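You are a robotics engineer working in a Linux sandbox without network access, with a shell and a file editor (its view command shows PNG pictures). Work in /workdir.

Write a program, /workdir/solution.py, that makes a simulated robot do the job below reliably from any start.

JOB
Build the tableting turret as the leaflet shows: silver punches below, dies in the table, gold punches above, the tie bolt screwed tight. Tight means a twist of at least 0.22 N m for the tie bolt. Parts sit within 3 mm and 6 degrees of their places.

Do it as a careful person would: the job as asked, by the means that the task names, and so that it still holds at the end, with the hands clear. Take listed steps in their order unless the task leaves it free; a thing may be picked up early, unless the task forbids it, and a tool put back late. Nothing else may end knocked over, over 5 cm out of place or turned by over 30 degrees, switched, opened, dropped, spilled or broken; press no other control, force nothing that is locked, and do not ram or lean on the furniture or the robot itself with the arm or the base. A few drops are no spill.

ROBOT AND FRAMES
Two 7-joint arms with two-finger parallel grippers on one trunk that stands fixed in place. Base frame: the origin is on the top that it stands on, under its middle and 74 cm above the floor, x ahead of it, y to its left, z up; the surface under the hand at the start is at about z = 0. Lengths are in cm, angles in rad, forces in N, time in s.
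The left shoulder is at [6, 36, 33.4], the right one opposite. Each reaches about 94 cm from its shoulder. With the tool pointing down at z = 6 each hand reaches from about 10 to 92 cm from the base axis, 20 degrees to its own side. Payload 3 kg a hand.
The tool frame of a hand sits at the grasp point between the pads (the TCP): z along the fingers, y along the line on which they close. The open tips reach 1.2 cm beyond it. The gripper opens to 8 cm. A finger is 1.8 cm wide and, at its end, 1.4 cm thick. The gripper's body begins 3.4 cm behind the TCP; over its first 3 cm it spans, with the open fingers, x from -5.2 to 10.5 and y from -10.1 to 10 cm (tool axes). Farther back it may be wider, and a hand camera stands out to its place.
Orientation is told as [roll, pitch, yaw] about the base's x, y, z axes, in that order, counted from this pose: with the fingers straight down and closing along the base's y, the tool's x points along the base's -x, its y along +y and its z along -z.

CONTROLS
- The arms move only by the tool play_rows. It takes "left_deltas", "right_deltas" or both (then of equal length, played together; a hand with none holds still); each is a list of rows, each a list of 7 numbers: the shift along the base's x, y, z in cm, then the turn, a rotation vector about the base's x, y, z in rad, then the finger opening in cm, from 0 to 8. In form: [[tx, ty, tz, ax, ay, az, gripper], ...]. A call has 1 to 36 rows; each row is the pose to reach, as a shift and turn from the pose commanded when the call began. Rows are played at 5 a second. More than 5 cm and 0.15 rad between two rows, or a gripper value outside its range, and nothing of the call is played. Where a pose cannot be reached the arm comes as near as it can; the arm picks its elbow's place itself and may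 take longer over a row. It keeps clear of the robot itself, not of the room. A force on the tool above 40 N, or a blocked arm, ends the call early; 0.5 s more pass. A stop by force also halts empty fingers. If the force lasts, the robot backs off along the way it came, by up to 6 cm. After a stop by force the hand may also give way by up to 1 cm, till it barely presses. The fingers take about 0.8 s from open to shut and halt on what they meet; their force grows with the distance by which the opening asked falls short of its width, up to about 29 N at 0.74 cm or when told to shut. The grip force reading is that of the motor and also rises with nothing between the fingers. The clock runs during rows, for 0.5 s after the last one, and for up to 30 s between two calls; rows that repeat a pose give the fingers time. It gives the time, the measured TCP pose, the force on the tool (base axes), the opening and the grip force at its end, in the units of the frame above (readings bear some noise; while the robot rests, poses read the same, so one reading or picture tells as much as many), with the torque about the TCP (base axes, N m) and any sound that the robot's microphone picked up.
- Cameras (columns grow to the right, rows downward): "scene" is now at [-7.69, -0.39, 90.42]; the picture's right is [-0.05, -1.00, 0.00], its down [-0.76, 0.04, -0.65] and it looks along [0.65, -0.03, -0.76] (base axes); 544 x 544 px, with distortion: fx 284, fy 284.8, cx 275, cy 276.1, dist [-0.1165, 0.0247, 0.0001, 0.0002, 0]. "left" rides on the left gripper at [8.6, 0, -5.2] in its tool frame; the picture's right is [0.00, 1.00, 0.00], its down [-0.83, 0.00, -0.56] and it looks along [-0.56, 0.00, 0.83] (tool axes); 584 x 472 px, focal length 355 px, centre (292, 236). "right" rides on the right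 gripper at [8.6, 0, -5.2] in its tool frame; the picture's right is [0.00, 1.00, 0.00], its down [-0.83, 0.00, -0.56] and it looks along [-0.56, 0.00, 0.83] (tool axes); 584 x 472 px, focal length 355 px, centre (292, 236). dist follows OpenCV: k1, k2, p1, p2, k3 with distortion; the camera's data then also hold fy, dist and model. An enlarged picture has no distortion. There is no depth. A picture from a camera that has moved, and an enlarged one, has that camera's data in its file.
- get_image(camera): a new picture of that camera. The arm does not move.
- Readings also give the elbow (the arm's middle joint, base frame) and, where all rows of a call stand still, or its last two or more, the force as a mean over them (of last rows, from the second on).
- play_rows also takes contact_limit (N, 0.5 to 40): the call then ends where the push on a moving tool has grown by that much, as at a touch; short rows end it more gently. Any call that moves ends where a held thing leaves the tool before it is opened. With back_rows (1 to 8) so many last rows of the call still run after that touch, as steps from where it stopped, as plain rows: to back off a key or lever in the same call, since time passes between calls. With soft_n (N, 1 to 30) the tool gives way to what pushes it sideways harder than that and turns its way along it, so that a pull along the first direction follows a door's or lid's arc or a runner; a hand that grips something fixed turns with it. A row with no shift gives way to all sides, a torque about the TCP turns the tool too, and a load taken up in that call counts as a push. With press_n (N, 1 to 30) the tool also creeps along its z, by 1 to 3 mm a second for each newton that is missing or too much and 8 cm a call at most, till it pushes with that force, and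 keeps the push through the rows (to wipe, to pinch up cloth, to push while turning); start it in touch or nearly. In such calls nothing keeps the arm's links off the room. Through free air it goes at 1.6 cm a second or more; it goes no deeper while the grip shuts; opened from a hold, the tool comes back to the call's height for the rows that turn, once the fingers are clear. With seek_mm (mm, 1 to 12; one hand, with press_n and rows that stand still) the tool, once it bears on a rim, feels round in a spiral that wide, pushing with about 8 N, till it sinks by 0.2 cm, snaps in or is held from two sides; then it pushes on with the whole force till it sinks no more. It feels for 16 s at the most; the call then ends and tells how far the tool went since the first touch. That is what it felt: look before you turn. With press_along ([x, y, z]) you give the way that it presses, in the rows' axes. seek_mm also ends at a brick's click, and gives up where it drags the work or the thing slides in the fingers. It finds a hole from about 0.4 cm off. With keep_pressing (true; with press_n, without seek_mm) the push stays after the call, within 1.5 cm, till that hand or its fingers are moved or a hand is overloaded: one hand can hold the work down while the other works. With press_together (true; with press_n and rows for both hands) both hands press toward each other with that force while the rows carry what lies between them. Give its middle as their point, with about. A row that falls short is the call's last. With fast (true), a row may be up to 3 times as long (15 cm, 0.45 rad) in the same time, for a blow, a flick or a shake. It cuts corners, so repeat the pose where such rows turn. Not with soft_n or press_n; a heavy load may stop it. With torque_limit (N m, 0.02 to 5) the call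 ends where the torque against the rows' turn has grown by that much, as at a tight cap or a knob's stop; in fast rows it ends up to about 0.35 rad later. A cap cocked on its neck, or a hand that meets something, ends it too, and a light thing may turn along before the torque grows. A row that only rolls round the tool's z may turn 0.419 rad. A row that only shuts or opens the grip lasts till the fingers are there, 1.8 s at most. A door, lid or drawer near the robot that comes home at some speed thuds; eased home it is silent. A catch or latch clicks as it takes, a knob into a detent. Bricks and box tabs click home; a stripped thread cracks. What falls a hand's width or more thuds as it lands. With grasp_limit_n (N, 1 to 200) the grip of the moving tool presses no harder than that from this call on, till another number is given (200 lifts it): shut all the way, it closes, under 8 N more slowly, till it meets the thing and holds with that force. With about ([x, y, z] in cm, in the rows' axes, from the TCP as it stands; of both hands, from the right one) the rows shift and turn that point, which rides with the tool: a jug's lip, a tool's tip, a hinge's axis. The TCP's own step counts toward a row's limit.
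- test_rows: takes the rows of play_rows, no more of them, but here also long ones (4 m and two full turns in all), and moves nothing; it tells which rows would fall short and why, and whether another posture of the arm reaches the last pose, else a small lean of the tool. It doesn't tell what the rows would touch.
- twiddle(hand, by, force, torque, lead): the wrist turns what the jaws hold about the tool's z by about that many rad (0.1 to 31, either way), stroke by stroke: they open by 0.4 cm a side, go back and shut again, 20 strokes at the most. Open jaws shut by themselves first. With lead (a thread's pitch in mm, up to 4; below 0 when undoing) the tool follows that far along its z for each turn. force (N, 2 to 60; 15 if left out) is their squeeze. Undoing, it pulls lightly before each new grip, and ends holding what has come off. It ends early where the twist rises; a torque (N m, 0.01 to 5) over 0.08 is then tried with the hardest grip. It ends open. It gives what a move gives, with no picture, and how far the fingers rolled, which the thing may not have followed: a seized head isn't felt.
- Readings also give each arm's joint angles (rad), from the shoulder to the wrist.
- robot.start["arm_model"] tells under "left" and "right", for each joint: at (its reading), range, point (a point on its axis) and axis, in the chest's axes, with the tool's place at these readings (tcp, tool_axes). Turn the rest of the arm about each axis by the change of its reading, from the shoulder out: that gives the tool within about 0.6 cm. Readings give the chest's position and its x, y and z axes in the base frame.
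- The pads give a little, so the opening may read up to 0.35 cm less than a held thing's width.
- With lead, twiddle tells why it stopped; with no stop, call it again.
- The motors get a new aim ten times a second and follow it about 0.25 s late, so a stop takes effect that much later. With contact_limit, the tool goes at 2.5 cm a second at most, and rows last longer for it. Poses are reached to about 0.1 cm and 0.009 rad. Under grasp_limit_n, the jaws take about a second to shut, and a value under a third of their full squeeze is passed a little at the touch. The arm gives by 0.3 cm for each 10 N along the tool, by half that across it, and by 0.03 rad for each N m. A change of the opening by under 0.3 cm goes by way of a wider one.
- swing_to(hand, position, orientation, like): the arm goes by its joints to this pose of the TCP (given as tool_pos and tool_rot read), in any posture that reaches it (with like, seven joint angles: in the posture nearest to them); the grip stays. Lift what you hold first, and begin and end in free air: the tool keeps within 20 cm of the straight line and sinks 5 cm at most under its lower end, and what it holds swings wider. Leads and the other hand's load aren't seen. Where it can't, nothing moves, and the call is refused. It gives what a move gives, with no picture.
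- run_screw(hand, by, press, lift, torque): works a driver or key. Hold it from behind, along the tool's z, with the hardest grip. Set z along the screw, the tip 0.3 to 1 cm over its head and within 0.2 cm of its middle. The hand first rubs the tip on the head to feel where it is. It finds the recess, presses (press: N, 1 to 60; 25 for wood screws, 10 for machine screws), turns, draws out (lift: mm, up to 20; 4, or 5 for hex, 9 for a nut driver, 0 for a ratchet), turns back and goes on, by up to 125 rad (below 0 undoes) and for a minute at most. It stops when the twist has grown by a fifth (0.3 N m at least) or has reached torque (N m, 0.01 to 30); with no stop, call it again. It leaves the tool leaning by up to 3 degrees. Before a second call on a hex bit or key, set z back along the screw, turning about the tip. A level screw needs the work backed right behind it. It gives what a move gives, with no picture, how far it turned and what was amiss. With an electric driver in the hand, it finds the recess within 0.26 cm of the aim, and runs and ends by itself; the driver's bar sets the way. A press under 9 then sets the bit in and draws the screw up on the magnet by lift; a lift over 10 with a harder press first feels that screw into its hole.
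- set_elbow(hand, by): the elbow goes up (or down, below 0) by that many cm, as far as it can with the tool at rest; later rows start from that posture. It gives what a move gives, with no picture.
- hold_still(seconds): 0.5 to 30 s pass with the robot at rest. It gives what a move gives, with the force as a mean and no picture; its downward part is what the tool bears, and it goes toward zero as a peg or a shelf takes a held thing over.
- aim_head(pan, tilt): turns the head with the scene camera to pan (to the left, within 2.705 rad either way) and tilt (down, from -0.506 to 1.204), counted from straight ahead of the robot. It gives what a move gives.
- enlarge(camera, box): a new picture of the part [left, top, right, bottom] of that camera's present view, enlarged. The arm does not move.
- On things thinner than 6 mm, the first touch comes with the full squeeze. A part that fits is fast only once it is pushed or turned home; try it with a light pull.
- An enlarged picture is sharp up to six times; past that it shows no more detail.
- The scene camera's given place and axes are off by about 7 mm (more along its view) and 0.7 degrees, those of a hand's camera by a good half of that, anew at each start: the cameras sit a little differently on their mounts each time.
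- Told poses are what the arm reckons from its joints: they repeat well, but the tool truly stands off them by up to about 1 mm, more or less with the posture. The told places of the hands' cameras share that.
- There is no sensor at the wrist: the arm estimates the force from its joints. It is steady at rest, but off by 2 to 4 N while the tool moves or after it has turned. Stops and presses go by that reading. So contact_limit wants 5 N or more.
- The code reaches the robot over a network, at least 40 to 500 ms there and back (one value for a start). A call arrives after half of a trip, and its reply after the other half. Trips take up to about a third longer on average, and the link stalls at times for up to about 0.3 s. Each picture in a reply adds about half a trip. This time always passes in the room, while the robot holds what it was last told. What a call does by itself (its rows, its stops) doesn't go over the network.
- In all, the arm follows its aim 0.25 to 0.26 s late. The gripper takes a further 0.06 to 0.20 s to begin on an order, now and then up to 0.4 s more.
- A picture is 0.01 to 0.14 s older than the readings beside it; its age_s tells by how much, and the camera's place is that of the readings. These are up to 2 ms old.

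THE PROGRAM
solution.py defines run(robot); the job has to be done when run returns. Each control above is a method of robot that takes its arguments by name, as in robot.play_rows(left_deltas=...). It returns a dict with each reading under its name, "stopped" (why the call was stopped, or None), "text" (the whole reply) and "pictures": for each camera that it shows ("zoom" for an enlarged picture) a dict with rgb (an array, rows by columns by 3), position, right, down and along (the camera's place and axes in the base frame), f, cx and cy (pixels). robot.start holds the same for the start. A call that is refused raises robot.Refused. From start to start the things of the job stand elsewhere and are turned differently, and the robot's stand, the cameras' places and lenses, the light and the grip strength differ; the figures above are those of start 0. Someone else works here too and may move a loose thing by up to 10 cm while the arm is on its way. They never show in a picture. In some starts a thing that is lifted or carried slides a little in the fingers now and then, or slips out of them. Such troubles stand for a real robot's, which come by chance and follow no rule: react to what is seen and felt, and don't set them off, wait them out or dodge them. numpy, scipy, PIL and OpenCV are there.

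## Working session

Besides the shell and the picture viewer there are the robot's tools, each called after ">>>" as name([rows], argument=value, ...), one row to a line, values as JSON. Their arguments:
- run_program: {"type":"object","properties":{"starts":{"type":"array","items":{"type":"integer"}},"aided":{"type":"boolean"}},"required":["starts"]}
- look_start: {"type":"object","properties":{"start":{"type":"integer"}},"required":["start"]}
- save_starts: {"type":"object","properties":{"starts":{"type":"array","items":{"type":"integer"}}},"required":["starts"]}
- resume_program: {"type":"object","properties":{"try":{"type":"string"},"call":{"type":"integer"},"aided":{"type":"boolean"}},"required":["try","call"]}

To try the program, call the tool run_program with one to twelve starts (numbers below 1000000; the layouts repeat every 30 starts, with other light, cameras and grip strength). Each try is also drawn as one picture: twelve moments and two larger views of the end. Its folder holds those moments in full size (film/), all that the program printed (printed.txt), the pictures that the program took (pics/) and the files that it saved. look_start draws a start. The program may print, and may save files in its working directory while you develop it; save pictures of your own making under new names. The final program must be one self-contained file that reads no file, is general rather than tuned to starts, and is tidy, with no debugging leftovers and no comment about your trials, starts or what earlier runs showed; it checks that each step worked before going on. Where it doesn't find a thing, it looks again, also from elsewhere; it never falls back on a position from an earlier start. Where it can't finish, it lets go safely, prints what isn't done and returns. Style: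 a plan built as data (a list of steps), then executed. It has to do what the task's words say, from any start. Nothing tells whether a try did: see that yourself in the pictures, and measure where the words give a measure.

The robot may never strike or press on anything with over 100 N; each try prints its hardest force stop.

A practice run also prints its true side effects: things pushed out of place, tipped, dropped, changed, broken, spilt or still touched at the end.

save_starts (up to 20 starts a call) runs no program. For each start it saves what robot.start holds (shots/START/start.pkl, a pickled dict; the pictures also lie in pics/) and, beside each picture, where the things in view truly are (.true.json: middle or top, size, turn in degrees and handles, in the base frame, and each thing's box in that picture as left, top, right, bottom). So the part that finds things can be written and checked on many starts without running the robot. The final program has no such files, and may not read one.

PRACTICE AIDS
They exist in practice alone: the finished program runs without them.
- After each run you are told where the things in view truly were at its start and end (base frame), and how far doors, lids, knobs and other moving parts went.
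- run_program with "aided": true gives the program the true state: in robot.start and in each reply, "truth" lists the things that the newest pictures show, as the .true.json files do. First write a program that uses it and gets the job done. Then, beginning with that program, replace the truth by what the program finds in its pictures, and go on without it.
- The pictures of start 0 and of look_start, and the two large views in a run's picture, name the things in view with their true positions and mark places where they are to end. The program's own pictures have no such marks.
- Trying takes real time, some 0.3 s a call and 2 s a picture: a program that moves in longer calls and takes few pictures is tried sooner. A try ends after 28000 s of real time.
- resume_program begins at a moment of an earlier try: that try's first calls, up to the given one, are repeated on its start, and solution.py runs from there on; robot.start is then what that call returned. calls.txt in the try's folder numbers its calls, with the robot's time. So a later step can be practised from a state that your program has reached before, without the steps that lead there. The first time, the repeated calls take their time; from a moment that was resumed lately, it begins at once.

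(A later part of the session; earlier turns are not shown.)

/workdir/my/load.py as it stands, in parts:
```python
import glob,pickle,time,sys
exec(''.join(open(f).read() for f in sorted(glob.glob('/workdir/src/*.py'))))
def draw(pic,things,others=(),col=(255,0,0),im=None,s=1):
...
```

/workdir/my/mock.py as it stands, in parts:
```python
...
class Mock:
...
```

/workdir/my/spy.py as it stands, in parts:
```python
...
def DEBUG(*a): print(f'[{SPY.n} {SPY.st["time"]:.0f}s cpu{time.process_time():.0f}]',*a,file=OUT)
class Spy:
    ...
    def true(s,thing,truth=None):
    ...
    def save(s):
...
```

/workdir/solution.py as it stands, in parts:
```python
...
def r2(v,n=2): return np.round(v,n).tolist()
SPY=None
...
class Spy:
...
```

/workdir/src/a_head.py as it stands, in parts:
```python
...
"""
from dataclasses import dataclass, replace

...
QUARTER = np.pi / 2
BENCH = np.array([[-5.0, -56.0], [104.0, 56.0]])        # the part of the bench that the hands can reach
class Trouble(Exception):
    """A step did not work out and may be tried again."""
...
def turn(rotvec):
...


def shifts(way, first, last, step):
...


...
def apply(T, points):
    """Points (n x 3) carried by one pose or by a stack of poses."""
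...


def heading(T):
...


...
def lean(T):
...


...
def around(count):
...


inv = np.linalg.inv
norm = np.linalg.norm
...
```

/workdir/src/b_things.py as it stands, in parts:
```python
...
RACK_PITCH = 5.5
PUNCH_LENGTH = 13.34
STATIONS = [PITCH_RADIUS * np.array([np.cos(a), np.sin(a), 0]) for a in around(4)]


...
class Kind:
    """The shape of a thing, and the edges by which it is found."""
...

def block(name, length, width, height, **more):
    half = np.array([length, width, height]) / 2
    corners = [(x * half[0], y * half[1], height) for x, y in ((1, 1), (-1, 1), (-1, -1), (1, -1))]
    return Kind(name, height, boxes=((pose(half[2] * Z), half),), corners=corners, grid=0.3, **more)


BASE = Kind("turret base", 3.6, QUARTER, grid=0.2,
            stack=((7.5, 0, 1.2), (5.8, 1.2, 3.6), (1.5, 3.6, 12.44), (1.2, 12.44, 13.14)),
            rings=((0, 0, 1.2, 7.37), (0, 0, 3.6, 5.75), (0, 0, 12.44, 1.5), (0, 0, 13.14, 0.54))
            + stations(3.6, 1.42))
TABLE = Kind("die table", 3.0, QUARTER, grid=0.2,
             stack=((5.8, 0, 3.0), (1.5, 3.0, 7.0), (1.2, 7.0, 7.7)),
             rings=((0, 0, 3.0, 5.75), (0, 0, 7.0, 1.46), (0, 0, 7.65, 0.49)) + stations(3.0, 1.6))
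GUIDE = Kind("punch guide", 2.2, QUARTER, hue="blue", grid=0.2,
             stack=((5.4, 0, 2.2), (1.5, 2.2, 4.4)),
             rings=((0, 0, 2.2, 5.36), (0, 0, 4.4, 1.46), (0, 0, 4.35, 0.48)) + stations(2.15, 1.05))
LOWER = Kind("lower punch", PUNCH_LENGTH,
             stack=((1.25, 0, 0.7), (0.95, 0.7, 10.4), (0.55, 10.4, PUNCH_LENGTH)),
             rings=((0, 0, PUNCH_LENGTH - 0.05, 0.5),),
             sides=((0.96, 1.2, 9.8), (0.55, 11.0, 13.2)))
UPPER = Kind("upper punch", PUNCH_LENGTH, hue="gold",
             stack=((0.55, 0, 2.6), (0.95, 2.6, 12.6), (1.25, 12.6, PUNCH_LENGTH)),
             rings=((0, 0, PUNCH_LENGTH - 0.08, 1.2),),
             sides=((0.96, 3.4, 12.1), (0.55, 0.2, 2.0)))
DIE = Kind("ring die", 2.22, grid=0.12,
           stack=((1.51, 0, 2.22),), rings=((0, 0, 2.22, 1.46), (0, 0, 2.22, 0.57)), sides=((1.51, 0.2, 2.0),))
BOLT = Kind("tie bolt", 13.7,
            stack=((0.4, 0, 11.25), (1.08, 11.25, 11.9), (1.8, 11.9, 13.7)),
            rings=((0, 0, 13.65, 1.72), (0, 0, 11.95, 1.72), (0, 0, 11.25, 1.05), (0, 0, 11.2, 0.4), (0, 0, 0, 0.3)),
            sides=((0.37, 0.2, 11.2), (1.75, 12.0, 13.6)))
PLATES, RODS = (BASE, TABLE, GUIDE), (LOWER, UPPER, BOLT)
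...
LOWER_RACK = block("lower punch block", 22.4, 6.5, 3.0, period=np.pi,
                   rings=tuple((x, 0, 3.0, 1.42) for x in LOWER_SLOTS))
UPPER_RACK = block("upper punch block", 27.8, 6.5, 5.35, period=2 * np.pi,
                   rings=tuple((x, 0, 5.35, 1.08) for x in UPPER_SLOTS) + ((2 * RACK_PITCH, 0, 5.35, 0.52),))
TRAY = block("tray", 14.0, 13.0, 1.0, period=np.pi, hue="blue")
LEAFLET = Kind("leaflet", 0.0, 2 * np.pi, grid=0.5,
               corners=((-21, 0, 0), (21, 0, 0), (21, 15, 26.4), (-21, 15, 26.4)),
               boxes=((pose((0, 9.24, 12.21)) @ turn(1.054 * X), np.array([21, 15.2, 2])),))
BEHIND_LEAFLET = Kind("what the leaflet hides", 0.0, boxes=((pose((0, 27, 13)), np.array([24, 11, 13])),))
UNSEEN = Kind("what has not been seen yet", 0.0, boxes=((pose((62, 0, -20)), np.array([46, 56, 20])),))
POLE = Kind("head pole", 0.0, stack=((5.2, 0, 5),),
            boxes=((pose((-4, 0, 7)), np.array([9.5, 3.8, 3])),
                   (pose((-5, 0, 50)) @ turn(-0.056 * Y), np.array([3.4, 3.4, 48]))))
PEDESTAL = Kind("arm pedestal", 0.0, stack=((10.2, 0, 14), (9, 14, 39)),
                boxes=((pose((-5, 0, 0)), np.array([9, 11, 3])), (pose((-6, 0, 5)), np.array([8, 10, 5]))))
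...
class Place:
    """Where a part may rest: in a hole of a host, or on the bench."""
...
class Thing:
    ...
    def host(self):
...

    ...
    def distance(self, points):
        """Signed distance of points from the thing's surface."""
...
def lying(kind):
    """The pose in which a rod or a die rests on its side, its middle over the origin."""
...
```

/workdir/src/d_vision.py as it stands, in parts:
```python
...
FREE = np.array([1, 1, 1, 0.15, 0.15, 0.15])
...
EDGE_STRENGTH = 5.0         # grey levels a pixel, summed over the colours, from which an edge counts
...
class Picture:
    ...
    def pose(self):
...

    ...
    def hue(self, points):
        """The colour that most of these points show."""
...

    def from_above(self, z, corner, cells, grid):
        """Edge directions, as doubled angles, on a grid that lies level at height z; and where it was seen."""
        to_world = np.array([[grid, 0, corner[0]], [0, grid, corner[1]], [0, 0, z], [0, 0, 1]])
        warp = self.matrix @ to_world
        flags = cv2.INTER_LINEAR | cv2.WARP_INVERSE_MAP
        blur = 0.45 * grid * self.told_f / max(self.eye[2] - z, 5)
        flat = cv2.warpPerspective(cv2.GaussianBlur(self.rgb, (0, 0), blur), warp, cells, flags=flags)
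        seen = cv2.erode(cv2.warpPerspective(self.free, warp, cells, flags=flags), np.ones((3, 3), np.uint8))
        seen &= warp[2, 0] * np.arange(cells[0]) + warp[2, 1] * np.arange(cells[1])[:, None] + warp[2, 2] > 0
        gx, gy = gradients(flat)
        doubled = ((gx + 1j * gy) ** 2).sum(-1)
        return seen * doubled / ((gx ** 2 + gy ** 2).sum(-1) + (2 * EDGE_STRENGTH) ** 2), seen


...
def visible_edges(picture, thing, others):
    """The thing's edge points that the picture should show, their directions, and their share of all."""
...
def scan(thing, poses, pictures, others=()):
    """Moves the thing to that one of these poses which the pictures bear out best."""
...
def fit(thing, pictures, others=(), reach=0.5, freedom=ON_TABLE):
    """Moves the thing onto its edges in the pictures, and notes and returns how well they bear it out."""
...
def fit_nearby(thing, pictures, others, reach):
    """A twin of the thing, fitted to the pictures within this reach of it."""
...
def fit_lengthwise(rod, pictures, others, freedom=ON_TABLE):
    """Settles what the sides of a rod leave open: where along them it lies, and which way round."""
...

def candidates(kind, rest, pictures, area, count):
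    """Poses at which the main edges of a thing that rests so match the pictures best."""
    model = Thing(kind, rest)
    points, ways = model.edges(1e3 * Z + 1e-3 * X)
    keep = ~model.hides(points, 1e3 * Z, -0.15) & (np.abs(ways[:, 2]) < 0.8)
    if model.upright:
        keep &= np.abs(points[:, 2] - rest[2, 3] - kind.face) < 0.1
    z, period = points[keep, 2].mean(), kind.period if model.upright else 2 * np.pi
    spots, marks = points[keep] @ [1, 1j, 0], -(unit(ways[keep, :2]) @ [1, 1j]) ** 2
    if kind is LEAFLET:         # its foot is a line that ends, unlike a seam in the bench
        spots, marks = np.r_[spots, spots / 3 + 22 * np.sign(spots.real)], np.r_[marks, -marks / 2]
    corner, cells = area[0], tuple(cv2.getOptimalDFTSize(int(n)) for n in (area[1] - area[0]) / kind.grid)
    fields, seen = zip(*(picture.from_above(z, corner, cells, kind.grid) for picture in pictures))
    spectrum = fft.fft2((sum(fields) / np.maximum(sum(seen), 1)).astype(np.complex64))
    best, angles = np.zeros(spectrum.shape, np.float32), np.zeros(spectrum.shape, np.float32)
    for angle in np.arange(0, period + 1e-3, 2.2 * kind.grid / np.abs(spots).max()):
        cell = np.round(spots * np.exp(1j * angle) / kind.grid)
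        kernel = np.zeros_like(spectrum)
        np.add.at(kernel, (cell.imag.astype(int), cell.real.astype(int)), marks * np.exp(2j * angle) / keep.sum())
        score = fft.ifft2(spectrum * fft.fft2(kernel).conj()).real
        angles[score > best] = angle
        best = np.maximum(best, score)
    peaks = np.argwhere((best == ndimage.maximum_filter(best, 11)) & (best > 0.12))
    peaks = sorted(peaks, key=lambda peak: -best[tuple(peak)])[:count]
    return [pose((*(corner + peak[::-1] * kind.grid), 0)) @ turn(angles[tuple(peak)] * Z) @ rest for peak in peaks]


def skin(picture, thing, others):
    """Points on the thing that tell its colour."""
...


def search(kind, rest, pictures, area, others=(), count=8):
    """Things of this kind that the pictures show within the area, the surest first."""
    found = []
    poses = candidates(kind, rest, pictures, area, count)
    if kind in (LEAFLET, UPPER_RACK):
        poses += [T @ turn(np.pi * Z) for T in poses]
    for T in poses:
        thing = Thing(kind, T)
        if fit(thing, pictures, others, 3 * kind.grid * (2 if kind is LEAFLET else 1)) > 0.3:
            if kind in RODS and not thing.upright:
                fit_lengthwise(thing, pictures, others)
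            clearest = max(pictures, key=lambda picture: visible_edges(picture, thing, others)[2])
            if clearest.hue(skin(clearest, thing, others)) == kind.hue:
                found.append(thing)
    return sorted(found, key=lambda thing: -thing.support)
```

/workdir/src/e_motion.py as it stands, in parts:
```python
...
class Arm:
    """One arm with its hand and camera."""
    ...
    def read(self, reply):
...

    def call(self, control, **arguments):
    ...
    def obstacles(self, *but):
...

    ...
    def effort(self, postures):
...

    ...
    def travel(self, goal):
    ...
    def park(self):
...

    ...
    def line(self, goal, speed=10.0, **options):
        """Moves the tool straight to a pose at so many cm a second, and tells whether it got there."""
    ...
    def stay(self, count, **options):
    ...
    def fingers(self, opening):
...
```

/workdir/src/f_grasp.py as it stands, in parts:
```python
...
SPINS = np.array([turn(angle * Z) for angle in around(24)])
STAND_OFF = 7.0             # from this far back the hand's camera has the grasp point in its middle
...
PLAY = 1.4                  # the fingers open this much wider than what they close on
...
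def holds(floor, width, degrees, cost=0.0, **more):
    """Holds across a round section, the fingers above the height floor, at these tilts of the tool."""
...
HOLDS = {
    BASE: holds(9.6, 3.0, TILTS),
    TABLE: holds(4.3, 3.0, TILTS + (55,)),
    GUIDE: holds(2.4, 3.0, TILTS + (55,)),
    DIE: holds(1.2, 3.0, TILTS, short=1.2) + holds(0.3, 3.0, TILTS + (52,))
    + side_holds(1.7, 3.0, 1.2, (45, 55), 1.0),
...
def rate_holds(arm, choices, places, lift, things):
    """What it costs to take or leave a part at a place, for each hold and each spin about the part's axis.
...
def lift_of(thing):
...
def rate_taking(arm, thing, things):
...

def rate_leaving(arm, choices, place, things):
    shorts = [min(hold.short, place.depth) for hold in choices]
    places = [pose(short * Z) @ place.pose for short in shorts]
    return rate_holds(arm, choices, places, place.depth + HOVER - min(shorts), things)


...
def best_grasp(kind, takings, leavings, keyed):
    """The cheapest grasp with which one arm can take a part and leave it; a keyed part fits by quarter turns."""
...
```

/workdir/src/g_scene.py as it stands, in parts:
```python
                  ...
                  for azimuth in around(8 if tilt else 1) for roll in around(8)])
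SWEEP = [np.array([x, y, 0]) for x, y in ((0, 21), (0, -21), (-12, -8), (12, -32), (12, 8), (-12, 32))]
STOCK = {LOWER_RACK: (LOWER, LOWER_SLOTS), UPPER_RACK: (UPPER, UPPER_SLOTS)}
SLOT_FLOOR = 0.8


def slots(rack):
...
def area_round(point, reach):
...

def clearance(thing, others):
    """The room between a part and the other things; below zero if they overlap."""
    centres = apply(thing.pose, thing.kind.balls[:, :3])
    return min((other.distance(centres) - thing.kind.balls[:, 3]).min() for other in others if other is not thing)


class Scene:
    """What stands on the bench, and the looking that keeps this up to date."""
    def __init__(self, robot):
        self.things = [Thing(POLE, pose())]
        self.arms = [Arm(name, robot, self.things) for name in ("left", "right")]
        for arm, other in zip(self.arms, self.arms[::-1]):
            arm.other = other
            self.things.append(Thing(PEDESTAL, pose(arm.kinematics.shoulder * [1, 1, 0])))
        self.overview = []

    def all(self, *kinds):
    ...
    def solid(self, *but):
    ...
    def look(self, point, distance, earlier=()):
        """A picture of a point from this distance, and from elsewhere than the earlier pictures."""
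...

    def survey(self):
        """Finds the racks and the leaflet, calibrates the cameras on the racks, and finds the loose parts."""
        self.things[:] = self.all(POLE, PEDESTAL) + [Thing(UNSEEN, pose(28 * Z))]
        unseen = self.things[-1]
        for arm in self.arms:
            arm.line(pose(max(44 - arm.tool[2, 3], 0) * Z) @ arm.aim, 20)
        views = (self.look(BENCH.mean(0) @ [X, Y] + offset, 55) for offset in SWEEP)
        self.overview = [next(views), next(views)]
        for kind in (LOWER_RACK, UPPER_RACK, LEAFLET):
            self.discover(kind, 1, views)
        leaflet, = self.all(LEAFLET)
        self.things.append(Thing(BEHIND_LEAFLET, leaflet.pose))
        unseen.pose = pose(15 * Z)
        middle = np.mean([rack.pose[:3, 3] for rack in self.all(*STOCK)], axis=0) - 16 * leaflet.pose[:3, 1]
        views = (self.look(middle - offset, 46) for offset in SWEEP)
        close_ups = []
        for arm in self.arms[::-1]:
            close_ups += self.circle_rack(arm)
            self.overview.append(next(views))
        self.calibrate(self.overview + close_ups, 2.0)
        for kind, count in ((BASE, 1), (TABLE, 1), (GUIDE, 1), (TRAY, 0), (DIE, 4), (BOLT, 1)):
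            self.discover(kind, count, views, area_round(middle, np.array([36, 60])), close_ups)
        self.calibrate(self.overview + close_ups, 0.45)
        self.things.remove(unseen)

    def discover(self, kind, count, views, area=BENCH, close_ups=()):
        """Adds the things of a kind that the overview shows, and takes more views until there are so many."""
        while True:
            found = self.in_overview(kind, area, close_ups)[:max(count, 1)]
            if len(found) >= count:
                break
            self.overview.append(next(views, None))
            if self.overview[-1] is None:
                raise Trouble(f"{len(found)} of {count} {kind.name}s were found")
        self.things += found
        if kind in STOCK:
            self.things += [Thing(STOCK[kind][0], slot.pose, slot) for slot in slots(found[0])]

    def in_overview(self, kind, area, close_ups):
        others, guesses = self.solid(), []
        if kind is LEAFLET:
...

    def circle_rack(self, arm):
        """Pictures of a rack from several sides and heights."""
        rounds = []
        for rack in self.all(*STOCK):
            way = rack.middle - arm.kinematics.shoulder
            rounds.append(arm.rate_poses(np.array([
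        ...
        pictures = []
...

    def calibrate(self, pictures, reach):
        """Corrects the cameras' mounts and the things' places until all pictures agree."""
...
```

View /workdir/my/m.png

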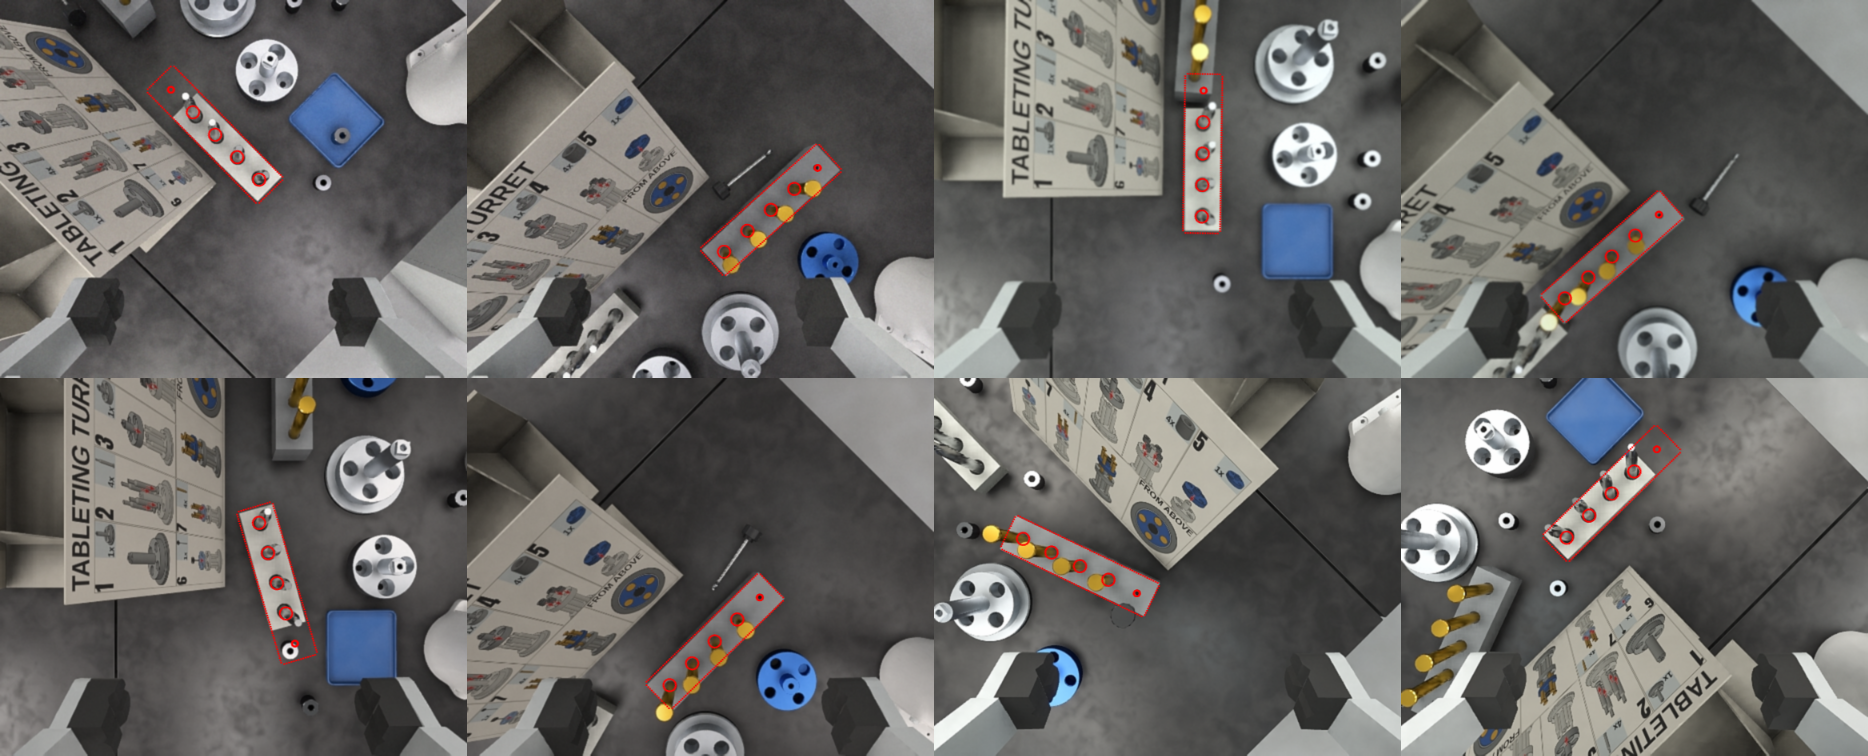

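```bash
cd /workdir && cat > my/ed.py <<'EOF'
def sub(f,a,b,n=1):
    s=open(f).read(); assert a in s,(f,a); open(f,'w').write(s.replace(a,b,n))
def between(f,a,b,new):
    s=open(f).read(); i=s.index(a); j=s.index(b,i) if b else len(s); open(f,'w').write(s[:i]+new+s[j:])
A,B,C,D,E,F,G,H=['/workdir/src/'+n+'.py' for n in 'a_head b_things c_kin d_vision e_motion f_grasp g_scene h_job'.split()]
EOF
python - <<'EOF'
exec(open('/workdir/my/ed.py').read())
between(B,'def block(','BASE = ','''def block(name, length, width, height, floor=None, **more):
    """A square block; given the height of a floor, a tray with a rim."""
    half = np.array([length, width, height]) / 2
    corners = [(x * half[0], y * half[1], height) for x, y in ((1, 1), (-1, 1), (-1, -1), (1, -1))]
    boxes = [(pose(), np.r_[half[:2], floor or height])]
    for way in (X, -X, Y, -Y) if floor else ():
        boxes.append((pose((half - 0.2) * way + half * Z), np.where(way, 0.2, half)))
    return Kind(name, height, boxes=tuple(boxes), corners=corners, grid=0.3, **more)


''')
sub(B,'13.0, 1.0, period','13.0, 1.0, 0.4, period')
sub(B,'5.35, period=2 * np.pi,','5.35, period=2 * np.pi, hue="grey or gold",')
sub(B,'BOLT = Kind("tie bolt", 13.7,','BOLT = Kind("tie bolt", 13.7, grid=0.18,')
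sub(D,'if clearest.hue(skin(clearest, thing, others)) == kind.hue:','if clearest.hue(skin(clearest, thing, others)) in kind.hue:')
sub(G,'((0, 21), (0, -21), (-12, -8), (12, -32), (12, 8), (-12, 32))','((0, 24), (0, 0), (0, -24), (14, -36), (14, 36), (-14, 14), (-14, -14))')
between(G,'    def survey(','    def circle_rack','''    def survey(self):
        """Finds the racks and the leaflet, calibrates the cameras on the racks, and finds the loose parts."""
        unseen = Thing(UNSEEN, pose(28 * Z))
        self.things[:] = self.all(POLE, PEDESTAL) + [unseen]
        for arm in self.arms:
            arm.lens.error = np.zeros(7)
            arm.line(pose(max(44 - arm.tool[2, 3], 0) * Z) @ arm.aim, 20)
        views = (self.look(BENCH.mean(0) @ [X, Y] + offset, 55) for offset in SWEEP)
        overview = [next(views) for _ in range(3)]
        for kind, (punch, _) in STOCK.items():
            rack, = self.discover(kind, 1, BENCH, overview, views, self.judge_rack)
            self.things += [Thing(punch, slot.pose, slot) for slot in slots(rack)]
        middle = np.mean([rack.pose[:3, 3] for rack in self.all(*STOCK)], axis=0)
        leaflet, = self.discover(LEAFLET, 1, area_round(middle, 22), overview, views,
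                                 lambda guess, _: self.judge_apart(guess, overview))
        self.things.append(Thing(BEHIND_LEAFLET, leaflet.pose))
        unseen.pose = pose(15 * Z)

        middle -= 16 * leaflet.pose[:3, 1]
        self.zone, close_ups = area_round(middle, np.array([36, 60])), []
        views = (self.look(middle - offset, 46) for offset in SWEEP)
        for arm in self.arms[::-1]:
            overview.append(next(views))
            close_ups += self.circle_rack(arm)
        overview.append(next(views))
        self.calibrate(overview + close_ups, 2.0)
        fit(leaflet, overview, self.solid(), 1.5)
        for kind, count in ((BASE, 1), (TABLE, 1), (GUIDE, 1), (TRAY, 0), (DIE, 4), (BOLT, 1)):
            self.discover(kind, count, self.zone, overview, views,
                          lambda guess, picture: self.judge_part(guess, picture, overview + close_ups))
        self.calibrate(overview + close_ups, 0.45)
        self.things.remove(unseen)

    def discover(self, kind, count, area, overview, views, judge):
        """Adds the things of a kind that the overview shows, taking more views until there are so many."""
        others, guesses, searched = self.solid(), [], 0
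        while True:
            for picture in overview[searched:]:
                for rest in [lying(kind), pose()] if kind is BOLT else [pose()]:
                    guesses += [(guess, picture) for guess in search(kind, rest, picture, area, others, 5 + 2 * count)]
            for guess, picture in guesses:
                guess.support = judge(guess, picture)
            found, searched = [], len(overview)
            DEBUG(kind.name, [(t.middle.round(1).tolist(), round(np.degrees(heading(t.pose))), round(float(t.support), 2)) for t in distinct([g for g, _ in guesses])[:count + 2]])
            for guess in distinct([guess for guess, _ in guesses]):
                if guess.support > 0.6 and (not kind.stack or clearance(guess, others) > -1):
                    found.append(guess)
            if len(found) >= count:
                self.things += found[:max(count, 1)]
                return found[:count]
            overview += [view for view in [next(views, None)] if view]
            if len(overview) == searched:
                raise Trouble(f"{count - len(found)} {kind.name} could not be found")

    def judge_rack(self, rack, picture):
        punches = [Thing(STOCK[rack.kind][0], slot.pose) for slot in slots(rack)]
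        stock = np.mean([fit(punch, [picture], [rack] + punches, 0.3) for punch in punches])
        return (0.7 * fit(rack, [picture], self.solid() + punches, 0.3) + 0.3 * stock) ** 2

    def judge_apart(self, thing, pictures):
        """How well the pictures bear a thing out if each of them may have it in a slightly different place."""
        twins = [fit_nearby(thing, [picture], self.solid(), 1.2) for picture in pictures]
        shares = [visible_edges(picture, thing, self.solid())[2] + 1e-6 for picture in pictures]
        return np.average([twin.support for twin in twins], weights=shares)

    def judge_part(self, part, picture, pictures):
        if part.kind is BOLT and part.upright:
            top = pose(apply(part.pose, [BOLT.height * Z])[0])
            tips = [turn(lean * np.array([np.cos(a), np.sin(a), 0])) for lean in np.arange(0, 0.25, 0.015)
                    for a in around(60)]
            scan(part, top @ tips @ pose(-BOLT.height * Z), pictures, self.solid())
            return fit(part, pictures, self.solid(), 0.3, FREE)
        if part.kind is DIE and any(tray.distance(part.pose[None, :3, 3] + 0.1 * Z) < 0 for tray in self.all(TRAY)):
            ray = picture.eye - part.middle
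            part.pose = pose(TRAY_FLOOR * ray / ray[2]) @ part.pose
        return fit(part, pictures, self.solid(), 0.4)

''')
sub(G,'''def clearance(''','''def distinct(things):
    """The things in the order of their support, without those that stand where a surer one does."""
    kept = []
    for thing in sorted(things, key=lambda thing: -thing.support):
        if all(norm(thing.middle - other.middle) > 2.5 for other in kept):
            kept.append(thing)
    return kept


def clearance(''')
sub(G,'        self.overview = []\n','        self.zone = BENCH           # the part of the bench that belongs to this job\n')
sub(B,'13.0, 1.0, 0.4, period','13.0, 1.0, TRAY_FLOOR, period')
sub(B,'PUNCH_LENGTH = 13.34\n','PUNCH_LENGTH = 13.34\nSLOT_FLOOR, TRAY_FLOOR = 0.8, 0.4\n')
sub(G,'SLOT_FLOOR = 0.8\n','')
sub(D,'def candidates(kind, rest, pictures, area, count):\n    """Poses at which the main edges of a thing that rests so match the pictures best."""','def candidates(kind, rest, picture, area, count):\n    """Poses at which the main edges of a thing that rests so match the picture best."""')
sub(D,'''    fields, seen = zip(*(picture.from_above(z, corner, cells, kind.grid) for picture in pictures))
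    spectrum = fft.fft2((sum(fields) / np.maximum(sum(seen), 1)).astype(np.complex64))
''','''    spectrum = fft.fft2(picture.from_above(z, corner, cells, kind.grid).astype(np.complex64))
''')
sub(D,"(2 * EDGE_STRENGTH) ** 2), seen","(2 * EDGE_STRENGTH) ** 2)")
sub(D,"at height z; and where it was seen.","at height z.")
between(D,'def search(',None,'''def search(kind, rest, picture, area, others=(), count=8):
    """Things of this kind that the picture may show within the area."""
    found = []
    poses = candidates(kind, rest, picture, area, count)
    if kind in (LEAFLET, UPPER_RACK):
        poses += [T @ turn(np.pi * Z) for T in poses]
    for T in poses:
        thing = Thing(kind, T)
        if fit(thing, [picture], others, 3 * kind.grid * (2 if kind is LEAFLET else 1)) > 0.3:
            if kind in RODS and not thing.upright:
                fit_lengthwise(thing, [picture], others)
            if thing.support > 0.3 and picture.hue(skin(picture, thing, others)) in kind.hue:
                found.append(thing)
    return found


''')
EOF
cat > src/h_job.py <<'EOF'
# ---------------------------------------------------------------- the work

@dataclass(frozen=True)
class Seat:
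    """Where a kind of part goes in the turret."""
    height: float               # of its underside
    guide: Kind                 # the plate whose hole or spigot it meets first
    depth: float                # how far it goes on from there
    count: int = 1


SEATS = {LOWER: Seat(1.2, BASE, 2.4, 4), TABLE: Seat(12.44, BASE, 2.2), DIE: Seat(13.22, TABLE, 2.22, 4),
         GUIDE: Seat(19.44, TABLE, 0.7), BOLT: Seat(13.0, GUIDE, 10.85), UPPER: Seat(14.54, GUIDE, 7.1, 4)}
BOLT_PITCH_MM, BOLT_TRAVEL, BOLT_TORQUE = 1.25, 0.52, 0.38
UPRIGHT_REACH, TILTED_REACH = 77.5, 82.5        # from a shoulder, for work on top of the turret


class Job:
    """The skills with which the turret is built."""

    def __init__(self, robot):
        self.scene = Scene(robot)
        self.arms, self.things = self.scene.arms, self.scene.things
        self.doubt = 0.0            # after failed tries, this much chance goes into the choice of a grasp
        self.random = np.random.default_rng(0)

    @property
    def base(self):
        return self.scene.all(BASE)[0]

    def loose(self, kind):
        return [thing for thing in self.scene.all(kind) if thing.host is not self.base]

    def seats(self, kind):
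        """The open seats for a kind of part, the farthest first."""
        seat = SEATS[kind]
        places = [Place(pose(station + seat.height * Z), self.base, seat.depth)
                  for station in (STATIONS if seat.count > 1 else [0 * Z])]
        taken = [thing.place.offset for thing in self.scene.all(kind) if thing.host is self.base]
        side = np.sign(sum(thing.middle[1] for thing in self.loose(kind)))
        return sorted((place for place in places if all(norm((place.offset - T)[:2, 3]) > 1 for T in taken)),
                      key=lambda place: place.pose[:2, 3] @ [-1, 0.5 * side])

    # -- choosing

    def takings(self, thing, extra=()):
        rated = {arm: rate_taking(arm, thing, arm.obstacles(thing) + list(extra)) for arm in self.arms}
        for costs, _ in rated.values():
            costs += self.doubt * (self.random.random(costs.shape) + self.random.random((len(costs), 1)))
        return rated

    def leavings(self, thing, place):
        return {arm: rate_leaving(arm, HOLDS[thing.kind], place, arm.obstacles(thing)) for arm in self.arms}

    def resting_places(self, thing):
        """Free places where a part can be put down and taken up anew, the handiest first."""
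        others = [other for other in self.things if other is not thing]
        if thing.kind is UPPER:
            return [slot for slot in slots(self.scene.all(UPPER_RACK)[0])
                    if clearance(Thing(UPPER, pose(slot.depth * Z) @ slot.pose), others) > -0.3]
        spots = np.array([(x, y, 0) for x in np.arange(self.zone[0, 0] + 6, self.zone[1, 0] - 6, 2)
                          for y in np.arange(self.zone[0, 1] + 10, self.zone[1, 1] - 10, 2)])
        room = np.min([other.distance(spots + z * Z) for other in others for z in (0.3, 8)], axis=0)
        room -= thing.kind.size if thing.kind is BOLT else thing.kind.radius
        reach = np.array([norm((spots - arm.kinematics.shoulder)[:, :2], axis=1) for arm in self.arms])
        costs = (0.05 * norm(spots - thing.middle, axis=1) - room.clip(0, 8)
                 + 0.5 * (np.abs(reach - 58) - 16).clip(0).min(0))
        costs[(room < 1) | (norm(spots - self.base.pose[:3, 3], axis=1) < 17)] = np.inf
        places = []
        while np.isfinite(costs.min()) and len(places) < 24:
            spot = spots[costs.argmin()]
            costs[norm(spots - spot, axis=1) < 8] = np.inf
            rests = [turn(angle * Z) @ lying(BOLT) for angle in around(4)] if thing.kind is BOLT else [pose()]
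            places += [Place(pose(spot) @ rest) for rest in rests]
        return places

    def relay(self, thing, takings, leavings):
        """A grasp and a resting place from which the part can go on to its seat, or None."""
        for place in self.resting_places(thing):
            grasp = best_grasp(thing.kind, takings, self.leavings(thing, place), False)
            if np.isfinite(grasp.cost):
                there = Thing(thing.kind, place.pose, place)
                onward = {arm: rate_taking(arm, there, arm.obstacles(thing)) for arm in self.arms}
                if np.isfinite(best_grasp(thing.kind, onward, leavings, thing.kind in PLATES).cost):
                    return grasp, place
        return None

    def choose(self, kind):
        """The part to be moved next, its grasp, and the seat or resting place that it goes to."""
        parts = {thing: self.takings(thing) for thing in self.loose(kind)}
        parts = {thing: rated for thing, rated in parts.items() if can_take(rated)}
        for seat in self.seats(kind):
            direct = [(thing, best_grasp(kind, rated, self.leavings(thing, seat), kind in PLATES), seat)
                      for thing, rated in parts.items()]
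            direct.sort(key=lambda option: (bool(option[0].host), option[1].cost))
            for thing, grasp, _ in direct:
                if np.isfinite(grasp.cost):
                    return thing, grasp, seat
                relay = self.relay(thing, parts[thing], self.leavings(thing, seat))
                if relay:
                    return thing, *relay
        raise Trouble(f"no {kind.name} can be taken to its seat")

    # -- handling

    def take(self, thing, grasp):
        arm, hold = grasp.arm, grasp.hold
        DEBUG("take", thing.kind.name, r2(thing.middle, 1), arm.name, "cost", r2(grasp.cost), "w", hold.width, "tilt", round(180 - np.degrees(lean(hold.tool))))
        arm.opening = max(arm.opening, hold.opening)
        arm.travel(grasp.posture)
        self.scene.confirm(thing, arm.picture())
        goal = thing.pose @ hold.tool
        arm.opening = hold.opening
        if not (arm.line(goal @ pose(-4 * Z), 4) and arm.line(goal, contact_limit=10)):
            if norm((goal - arm.tool)[:3, 3]) > 0.4:
                self.scene.lose(thing)
                raise Trouble(f"the {arm.name} hand did not get to the {thing.kind.name}")
        arm.fingers(0)
        DEBUG("   shut", arm.width, "err", r2((arm.tool - goal)[:3, 3]), "F", r2(arm.force, 1))
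        if abs(arm.width - hold.width) > 0.4:
            self.scene.lose(thing)
            raise Trouble(f"the fingers did not close on the {thing.kind.name}")
        tool = inv(thing.pose) @ arm.tool
        centred = tool @ pose(apply(inv(tool), [tool[2, 3] * Z])[0] * Y)
        arm.held, arm.hold = thing, replace(hold, tool=pose(centred[:3, 3], hold.tool[:3, :3]))
        lift, thing.place = lift_of(thing), None
        if not arm.line(pose(lift * Z) @ arm.aim, 6):
            raise Trouble(f"the {thing.kind.name} did not come up")

    def put(self, arm, place):
        thing, hold = arm.held, arm.hold
        costs, postures = (rated[0] for rated in rate_leaving(arm, [hold], place, arm.obstacles()))
        costs += 1.5 * arm.effort(postures[:, 2])
        if thing.kind is BASE or (thing.kind in PLATES and place.host):
            costs[np.arange(len(SPINS)) % (len(SPINS) if thing.kind is BASE else len(SPINS) // 4) > 0] = np.inf
        if np.isinf(costs.min()):
            raise Trouble(f"there is no room to put the {thing.kind.name} down")
        DEBUG("   put", r2(place.pose[:3, 3], 1), "cost", r2(costs.min()))
        arm.travel(postures[costs.argmin(), 2])
        picture = arm.picture()
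        DEBUG("   held", SPY.true(thing), "w", arm.width, "F", r2(arm.force, 1))
        if place.host:
            guide = self.scene.all(SEATS[thing.kind].guide)[0] if place.host is self.base else place.host
            self.scene.confirm_host(guide, picture)
        goal = place.pose @ SPINS[costs.argmin()] @ arm.hold.tool
        self.lower(arm, goal, place.depth, min(hold.short, place.depth))
        self.release(arm)
        thing.pose = place.pose @ SPINS[costs.argmin()]
        self.scene.confirm_rest(thing, place, arm.picture())

    def lower(self, arm, goal, depth, short):
        """Lowers the held part until it bears or is so much short of its goal, feeling for the hole if need be."""
        def above(height):
            return pose(height * Z) @ goal

        arm.line(above(depth + 1.2), 5)
        end = short or -0.4
        for _ in range(3):
            for height, speed in ((max(depth - 0.7, end), 1.0), (end, 2.0)):
                if arm.aim[2, 3] > goal[2, 3] + height + 0.05 and not arm.line(above(height), speed, contact_limit=8):
                    break
            left = arm.tool[2, 3] - goal[2, 3] - short
            DEBUG("   lowered; left", r2(left), "err", r2((arm.tool - goal)[:2, 3]), "F", r2(arm.force, 1))
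            if left < 0.3 or left + short < depth - 1 and left < 1.2 or not depth:
                return
            arm.stay(3, press_n=10, seek_mm=4, press_along=[0, 0, -1])
            arm.aim = arm.tool
            goal = pose((arm.tool - goal)[:3, 3] * [1, 1, 0]) @ goal
        raise Trouble(f"the {arm.held.kind.name} did not go in")

    def release(self, arm):
        arm.held = None
        arm.fingers(arm.hold.opening)
        arm.line(arm.aim @ pose(-STAND_OFF * Z))

    def move(self, thing, grasp, place):
        self.take(thing, grasp)
        self.put(grasp.arm, place)

    def recover(self):
        """Frees the hands after a step went wrong."""
        for arm in self.arms:
            thing = arm.held
            for place in self.resting_places(thing)[:8] if thing else []:
                if arm.held and arm.gripping:
                    with suppress(Trouble):
                        arm.line(pose(max(0.5, 2 - clearance(thing, self.scene.solid())) * Z) @ arm.aim, 5)
                        self.put(arm, place)
            if arm.held:
                self.scene.lose(thing)
                arm.held = None
            if not arm.opening:
                arm.fingers(max(arm.width + PLAY, 3))
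            if arm.room(arm.q[None])[0] < 1:
                arm.line(arm.aim @ pose(-5 * Z))

    # -- the steps

    def survey(self):
        self.scene.survey()

    def bring_base_within_reach(self):
        """Sets the base as little nearer as lets a hand stand upright over the bolt and both hands serve it."""
        moves = np.array([(x, y, 0) for x in np.arange(-24, 1, 0.5) for y in np.arange(-24, 24.1, 0.5)])
        sites = self.base.pose[:3, 3] + moves
        near, far = np.sort([norm((sites - arm.kinematics.shoulder)[:, :2], axis=1) for arm in self.arms], axis=0)
        room = np.min([other.distance(sites + 0.5 * Z) for other in self.scene.solid(self.base)], axis=0) - BASE.radius
        costs = norm(moves, axis=1) + 2 * (far - TILTED_REACH).clip(0)
        costs += np.where(moves.any(1), 3 + 2 * (near - UPRIGHT_REACH + 2).clip(0) + np.where(room < 0.7, np.inf, 0), 0)
        costs[near > UPRIGHT_REACH] = np.inf
        if np.isinf(costs.min()):
            raise Trouble("there is no room for the turret base within reach")
        if moves[costs.argmin()].any():
            place = Place(pose(moves[costs.argmin()]) @ self.base.pose)
            takings, leavings = self.takings(self.base), self.leavings(self.base, place)
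            for arm, (costs, _) in takings.items():
                costs += leavings[arm][0]
            grasp = best_grasp(BASE, takings, leavings, True)
            if np.isinf(grasp.cost):
                raise Trouble("the turret base cannot be brought within reach")
            self.move(self.base, grasp, place)

    def lay_out(self):
        """Moves aside the parts that the growing turret would put out of reach."""
        built = []
        for kind in SEATS:
            for thing in self.loose(kind):
                if not thing.host and not can_take(self.takings(thing, built)):
                    relay = self.relay(thing, self.takings(thing), self.leavings(thing, self.seats(kind)[0]))
                    if relay:
                        self.move(thing, *relay)
            built += [Thing(kind, seat.pose) for seat in self.seats(kind)]

    def install(self, kind, count):
        """Seats parts of a kind until so many of them are in the turret."""
        while SEATS[kind].count - len(self.seats(kind)) < count:
            self.move(*self.choose(kind))

    def tighten(self):
        bolt, = self.scene.all(BOLT)
        hold, options = holds(11.9, 3.5, (0,))[0], []
        for arm in self.arms:
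            costs, postures = (rated[0] for rated in rate_holds(arm, [hold], [bolt.pose], 1, arm.obstacles(bolt)))
            costs += 0.3 * np.abs(postures[:, 1, 6] - (arm.kinematics.low[6] + arm.kinematics.high[6]) / 2)
            options.append((costs.clip(0, 9).mean(), costs.min(), arm, costs.argmin(), postures))
        _, cost, arm, spin, postures = min(options, key=lambda option: option[0])
        if np.isinf(cost):
            raise Trouble("no hand can stand upright over the tie bolt")
        arm.travel(postures[spin, 0])
        self.scene.confirm_host(self.scene.all(GUIDE)[0], arm.picture())
        goal = bolt.pose @ SPINS[spin] @ hold.tool
        arm.opening = hold.opening
        if not (arm.line(goal @ pose(-2.5 * Z), 5) and arm.line(goal, contact_limit=10)):
            raise Trouble("the hand did not get to the tie bolt's knob")
        for _ in range(4):
            reply = arm.call("twiddle", hand=arm.name, by=31, force=15, torque=BOLT_TORQUE, lead=BOLT_PITCH_MM)
            if reply["stopped"]:
                break
        arm.aim, arm.opening = arm.tool, max(float(arm.width), hold.opening)
        arm.line(pose(STAND_OFF * Z) @ arm.aim)
        if "torque" not in str(reply["stopped"]):
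            raise Trouble("the tie bolt did not come tight")
        place = Place(pose((SEATS[BOLT].height - BOLT_TRAVEL) * Z), self.base, SEATS[BOLT].depth + BOLT_TRAVEL)
        bolt.pose = place.pose
        self.scene.confirm_rest(bolt, place, arm.picture())

    def stand_clear(self):
        for arm in self.arms:
            arm.park()


# ---------------------------------------------------------------- the plan

@dataclass(frozen=True)
class Step:
    what: str
    skill: callable
    arguments: tuple = ()


def fitting(kind):
    count = SEATS[kind].count
    return [Step(f"fit {kind.name} {k} of {count}" if count > 1 else f"fit the {kind.name}", Job.install, (kind, k))
            for k in range(1, count + 1)]


PLAN = [
    Step("find the parts", Job.survey),
    Step("bring the turret base within reach", Job.bring_base_within_reach),
    Step("lay out the parts within reach", Job.lay_out),
    *fitting(LOWER),
    *fitting(TABLE),
    *fitting(DIE),
    *fitting(GUIDE),
    *fitting(BOLT),
    Step("screw the tie bolt tight", Job.tighten),
    *fitting(UPPER),
]
STAND_CLEAR = Step("take the hands clear", Job.stand_clear)
TRIES = 6


def carry_out(job, step):
    """Does one step, with further tries after trouble, and tells whether it worked."""
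    for attempt in range(TRIES):
        job.doubt = 0.6 * max(attempt - 1, 0)
        DEBUG("STEP", step.what)
        try:
            if step is not STAND_CLEAR:
                job.scene.find_lost()
            step.skill(job, *step.arguments)
            return True
        except Trouble as trouble:
            print(f"{step.what}: {trouble}")
            DEBUG("TROUBLE", trouble)
            with suppress(Trouble):
                job.recover()
    return False


def run(robot):
    job = Job(robot)
    for index, step in enumerate(PLAN):
        if not carry_out(job, step):
            print("Not done: " + "; ".join(later.what for later in PLAN[index:]))
            break
    else:
        print("The turret is built.")
    if not carry_out(job, STAND_CLEAR):
        print(f"Not done: {STAND_CLEAR.what}")
EOF
python - <<'EOF'
exec(open('/workdir/my/ed.py').read())
sub(A,'from dataclasses','from contextlib import suppress\nfrom dataclasses')
sub(F,'def rate_leaving','''def can_take(takings):
    return any(np.isfinite(costs).any() for costs, _ in takings.values())


def rate_leaving''')
sub(G,'        self.zone = BENCH ','        self.lost = []              # things that are not where they were\n        self.zone = BENCH ')
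s=open(G).read().rstrip()+'''

    # -- checking and finding again

    def group(self, thing):
        return [other for other in self.things if (other.host or other) is (thing.host or thing)]

    def shift(self, thing, new_pose):
        """Moves a thing together with what it is joined to."""
        move = new_pose @ inv(thing.pose)
        for other in self.group(thing):
            other.pose = move @ other.pose

    def confirm(self, thing, picture):
        """Refines the place of a part that is about to be taken."""
        twin = fit_nearby(thing, [picture], self.solid(), 0.45)
        DEBUG("   seen", r2(twin.support), "moved", r2(twin.middle - thing.middle), SPY.true(twin))
        if twin.support < 0.5:
            self.lose(thing)
            raise Trouble(f"the {thing.kind.name} is not where it was")
        if thing.upright and not thing.kind.period:
            twin.pose = pose(twin.middle - thing.middle) @ thing.pose
        thing.pose = twin.pose

    def confirm_host(self, host, picture):
        """Refines the place of the turret or a rack, if the picture shows enough of it."""
        share = visible_edges(picture, host, self.solid())[2]
        twin = fit_nearby(host, [picture], self.solid(), 0.3)
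        DEBUG("   host", r2(share), r2(twin.support), "moved", r2(twin.middle - host.middle), SPY.true(twin))
        if twin.support > 0.5:
            self.shift(host, twin.pose)
        elif share > 0.5:
            self.lose(host)
            raise Trouble(f"the {host.kind.name} is not where it was")

    def confirm_rest(self, thing, place, picture):
        """Checks that a part that was let go rests at its place, from elsewhere too if the picture leaves doubt."""
        pictures, others = [picture], self.solid(thing)
        for _ in range(2):
            twin = replace(thing)
            if place.host:
                scan(twin, shifts(Z, -0.6, min(place.depth, 5) + 0.5, 0.05) @ twin.pose, pictures, others)
                fit(twin, pictures, others, 0.2, IN_HOLE)
            else:
                twin = fit_nearby(twin, pictures, others, 0.9)
            DEBUG("   rest", r2(twin.support), "moved", r2(twin.middle - thing.middle), SPY.true(thing))
            if twin.support > 0.55 and abs((twin.middle - thing.middle)[2]) < 0.3:
                thing.pose, thing.place = (thing.pose, place) if place.host else (twin.pose, None)
                return
            pictures.append(self.look(thing.middle, 26, pictures))
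        self.lose(thing)
        raise Trouble(f"the {thing.kind.name} did not come to rest at its place")

    def lose(self, thing):
        if thing not in self.lost:
            self.lost.append(thing)

    def find_lost(self):
        while self.lost:
            self.find(self.lost[0])
            del self.lost[0]

    def find(self, thing):
        raise SystemExit("lost " + thing.kind.name)


'''
open(G,'w').write(s)
sub(D,'FREE = ','IN_HOLE = np.array([0.02, 0.02, 1, 1e-5, 1e-5, 0.02])\nFREE = ')
EOF
cat > my/dev.py <<'EOF'


def run(robot,real=run):
    R=Spy(robot)
    try: real(R)
    except SystemExit as e: print('EXIT',e)
    finally: R.save()
EOF
cat > my/rehearse.py <<'EOF'
# runs the plan on the kinematic mock with perfect vision
exec(open('/workdir/my/load.py').read())
for f in('mock','spy'): exec(open(f'/workdir/my/{f}.py').read())
import re,ast
SV={}
for blk in re.split(r'\n(?=\d+ L)',open('/workdir/my/survey.txt').read()):
    SV[int(blk.split()[0])]={m[1]:ast.literal_eval(m[2]) for m in re.finditer(r'     ([a-z ]+) (\[\(.*\)\]) ',blk)}
def world(n):
    tr=SV[n];W=[]
    for k in (BASE,TABLE,GUIDE,DIE):
        W+=[Thing(k,pose([*c[:2],0.4*(k is DIE and c[2]>1.3)])@turn(np.radians(y)*Z)) for c,y,_ in tr[k.name]]
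    while sum(t.kind is DIE for t in W)<4: W.append(Thing(DIE,pose((17.9,48.6,0))))
    for k,rk in((LOWER,LOWER_RACK),(UPPER,UPPER_RACK)):
        c=np.array([t[0] for t in tr[k.name]]);d=c[3]-c[0];c=c.mean(0) if k is LOWER else c[2]
        r=Thing(rk,pose([*c[:2],0])@turn(np.arctan2(d[1],d[0])*Z));W+=[r]+[Thing(k,s.pose,s) for s in slots(r)]
    T=pose((49,-3,0))@turn(QUARTER*Z) if W[0].pose[0,3]>50 else pose((51,1,0))@turn(-QUARTER*Z)
    W+=[Thing(LEAFLET,T),Thing(BEHIND_LEAFLET,T)]
    c,y,t=tr['tie bolt'][0]
    W.append(Thing(BOLT,pose([*c[:2],0])@turn(np.radians(y-90)*Z)@(lying(BOLT) if t>40 else pose())))
    return W
def go(n,mod=None):
    R=Spy(Mock(n))
    def survey(s):
        s.things+=world(n); b=s.all(BASE)[0].pose[0,3]; s.zone=area_round(np.array([76 if b>50 else 25,0]),np.array([36,60]))
        if mod: mod(s)
    Scene.survey=survey
    def conf(s,t,p): pass
    def rest(s,t,pl,p): t.place=pl if pl.host else None
    Scene.confirm=Scene.confirm_host=conf;Scene.confirm_rest=rest;Arm.picture=lambda s:None
    def take(s,t,g,real=TAKE): R.r.shut=lambda h:g.hold.width; real(s,t,g)
    Job.take=take
    Mock.twiddle=lambda s,**k:dict(s.st,stopped='torque')
    run(R)
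TAKE=Job.take
if __name__=='__main__':
  for n in map(int,sys.argv[1:]):
    OUT=open(f'/tmp/reh{n}.txt','w',1); t=time.time(); print('==',n,end=' '); go(n)
    L=open(f'/tmp/reh{n}.txt').read()
    print('   ',SPY.n,'calls',round(time.time()-t),'s',' '.join(f'{m[0][0]}{m[1][0]}{m[2][0].upper()}{m[4]}({float(m[3]):.1f})' for m in re.findall(r'take (\w+) (\w+) \[.*\] (\w+) cost (\S+) w \S+ tilt (\S+)',L)),flush=True)
EOF
export OMP_NUM_THREADS=1 OPENBLAS_NUM_THREADS=1; timeout 550 python my/rehearse.py 0 1 3
```

```text
== 0 bring the turret base within reach: there is no free way for the left arm
bring the turret base within reach: there is no free way for the left arm
bring the turret base within reach: there is no free way for the left arm
bring the turret base within reach: there is no free way for the left arm
bring the turret base within reach: there is no free way for the left arm
bring the turret base within reach: there is no free way for the left arm
Not done: bring the turret base within reach; lay out the parts within reach; fit lower punch 1 of 4; fit lower punch 2 of 4; fit lower punch 3 of 4; fit lower punch 4 of 4; fit the die table; fit ring die 1 of 4; fit ring die 2 of 4; fit ring die 3 of 4; fit ring die 4 of 4; fit the punch guide; fit the tie bolt; screw the tie bolt tight; fit upper punch 1 of 4; fit upper punch 2 of 4; fit upper punch 3 of 4; fit upper punch 4 of 4
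    2 calls 16 s tbL15(3.9) tbL15(3.6) tbL15(4.4) tbL15(3.8) tbL15(4.2) tbL15(4.7)
== 1 fit ring die 4 of 4: there is no free way for the right arm
fit ring die 4 of 4: there is no free way for the right arm
fit ring die 4 of 4: there is no free way for the right arm
fit ring die 4 of 4: there is no free way for the right arm
fit ring die 4 of 4: there is no free way for the right arm
The turret is built.
    207 calls 93 s lpR0(0.8) lpR0(0.9) lpR15(1.1) lpL15(1.6) dtR15(1.5) rdR15(1.3) rdL15(2.0) rdL15(2.9) rdR15(4.0) rdR15(3.7) rdR15(4.3) rdR15(5.0) rdR15(6.3) rdL30(4.8) pgL0(0.9) tbR60(1.9) upR0(0.5) upR0(0.5) upR0(0.8) upR0(0.9)
== 3 bring the turret base within reach: there is no free way for the right arm
bring the turret base within reach: there is no free way for the right arm
bring the turret base within reach: there is no free way for the right arm
bring the turret base within reach: there is no free way for the right arm
bring the turret base within reach: there is no free way for the right arm
bring the turret base within reach: there is no free way for the right arm
Not done: bring the turret base within reach; lay out the parts within reach; fit lower punch 1 of 4; fit lower punch 2 of 4; fit lower punch 3 of 4; fit lower punch 4 of 4; fit the die table; fit ring die 1 of 4; fit ring die 2 of 4; fit ring die 3 of 4; fit ring die 4 of 4; fit the punch guide; fit the tie bolt; screw the tie bolt tight; fit upper punch 1 of 4; fit upper punch 2 of 4; fit upper punch 3 of 4; fit upper punch 4 of 4
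    2 calls 15 s tbR30(4.5) tbR30(4.2) tbR30(4.4) tbR30(4.6) tbR30(5.6) tbR45(5.8)
```

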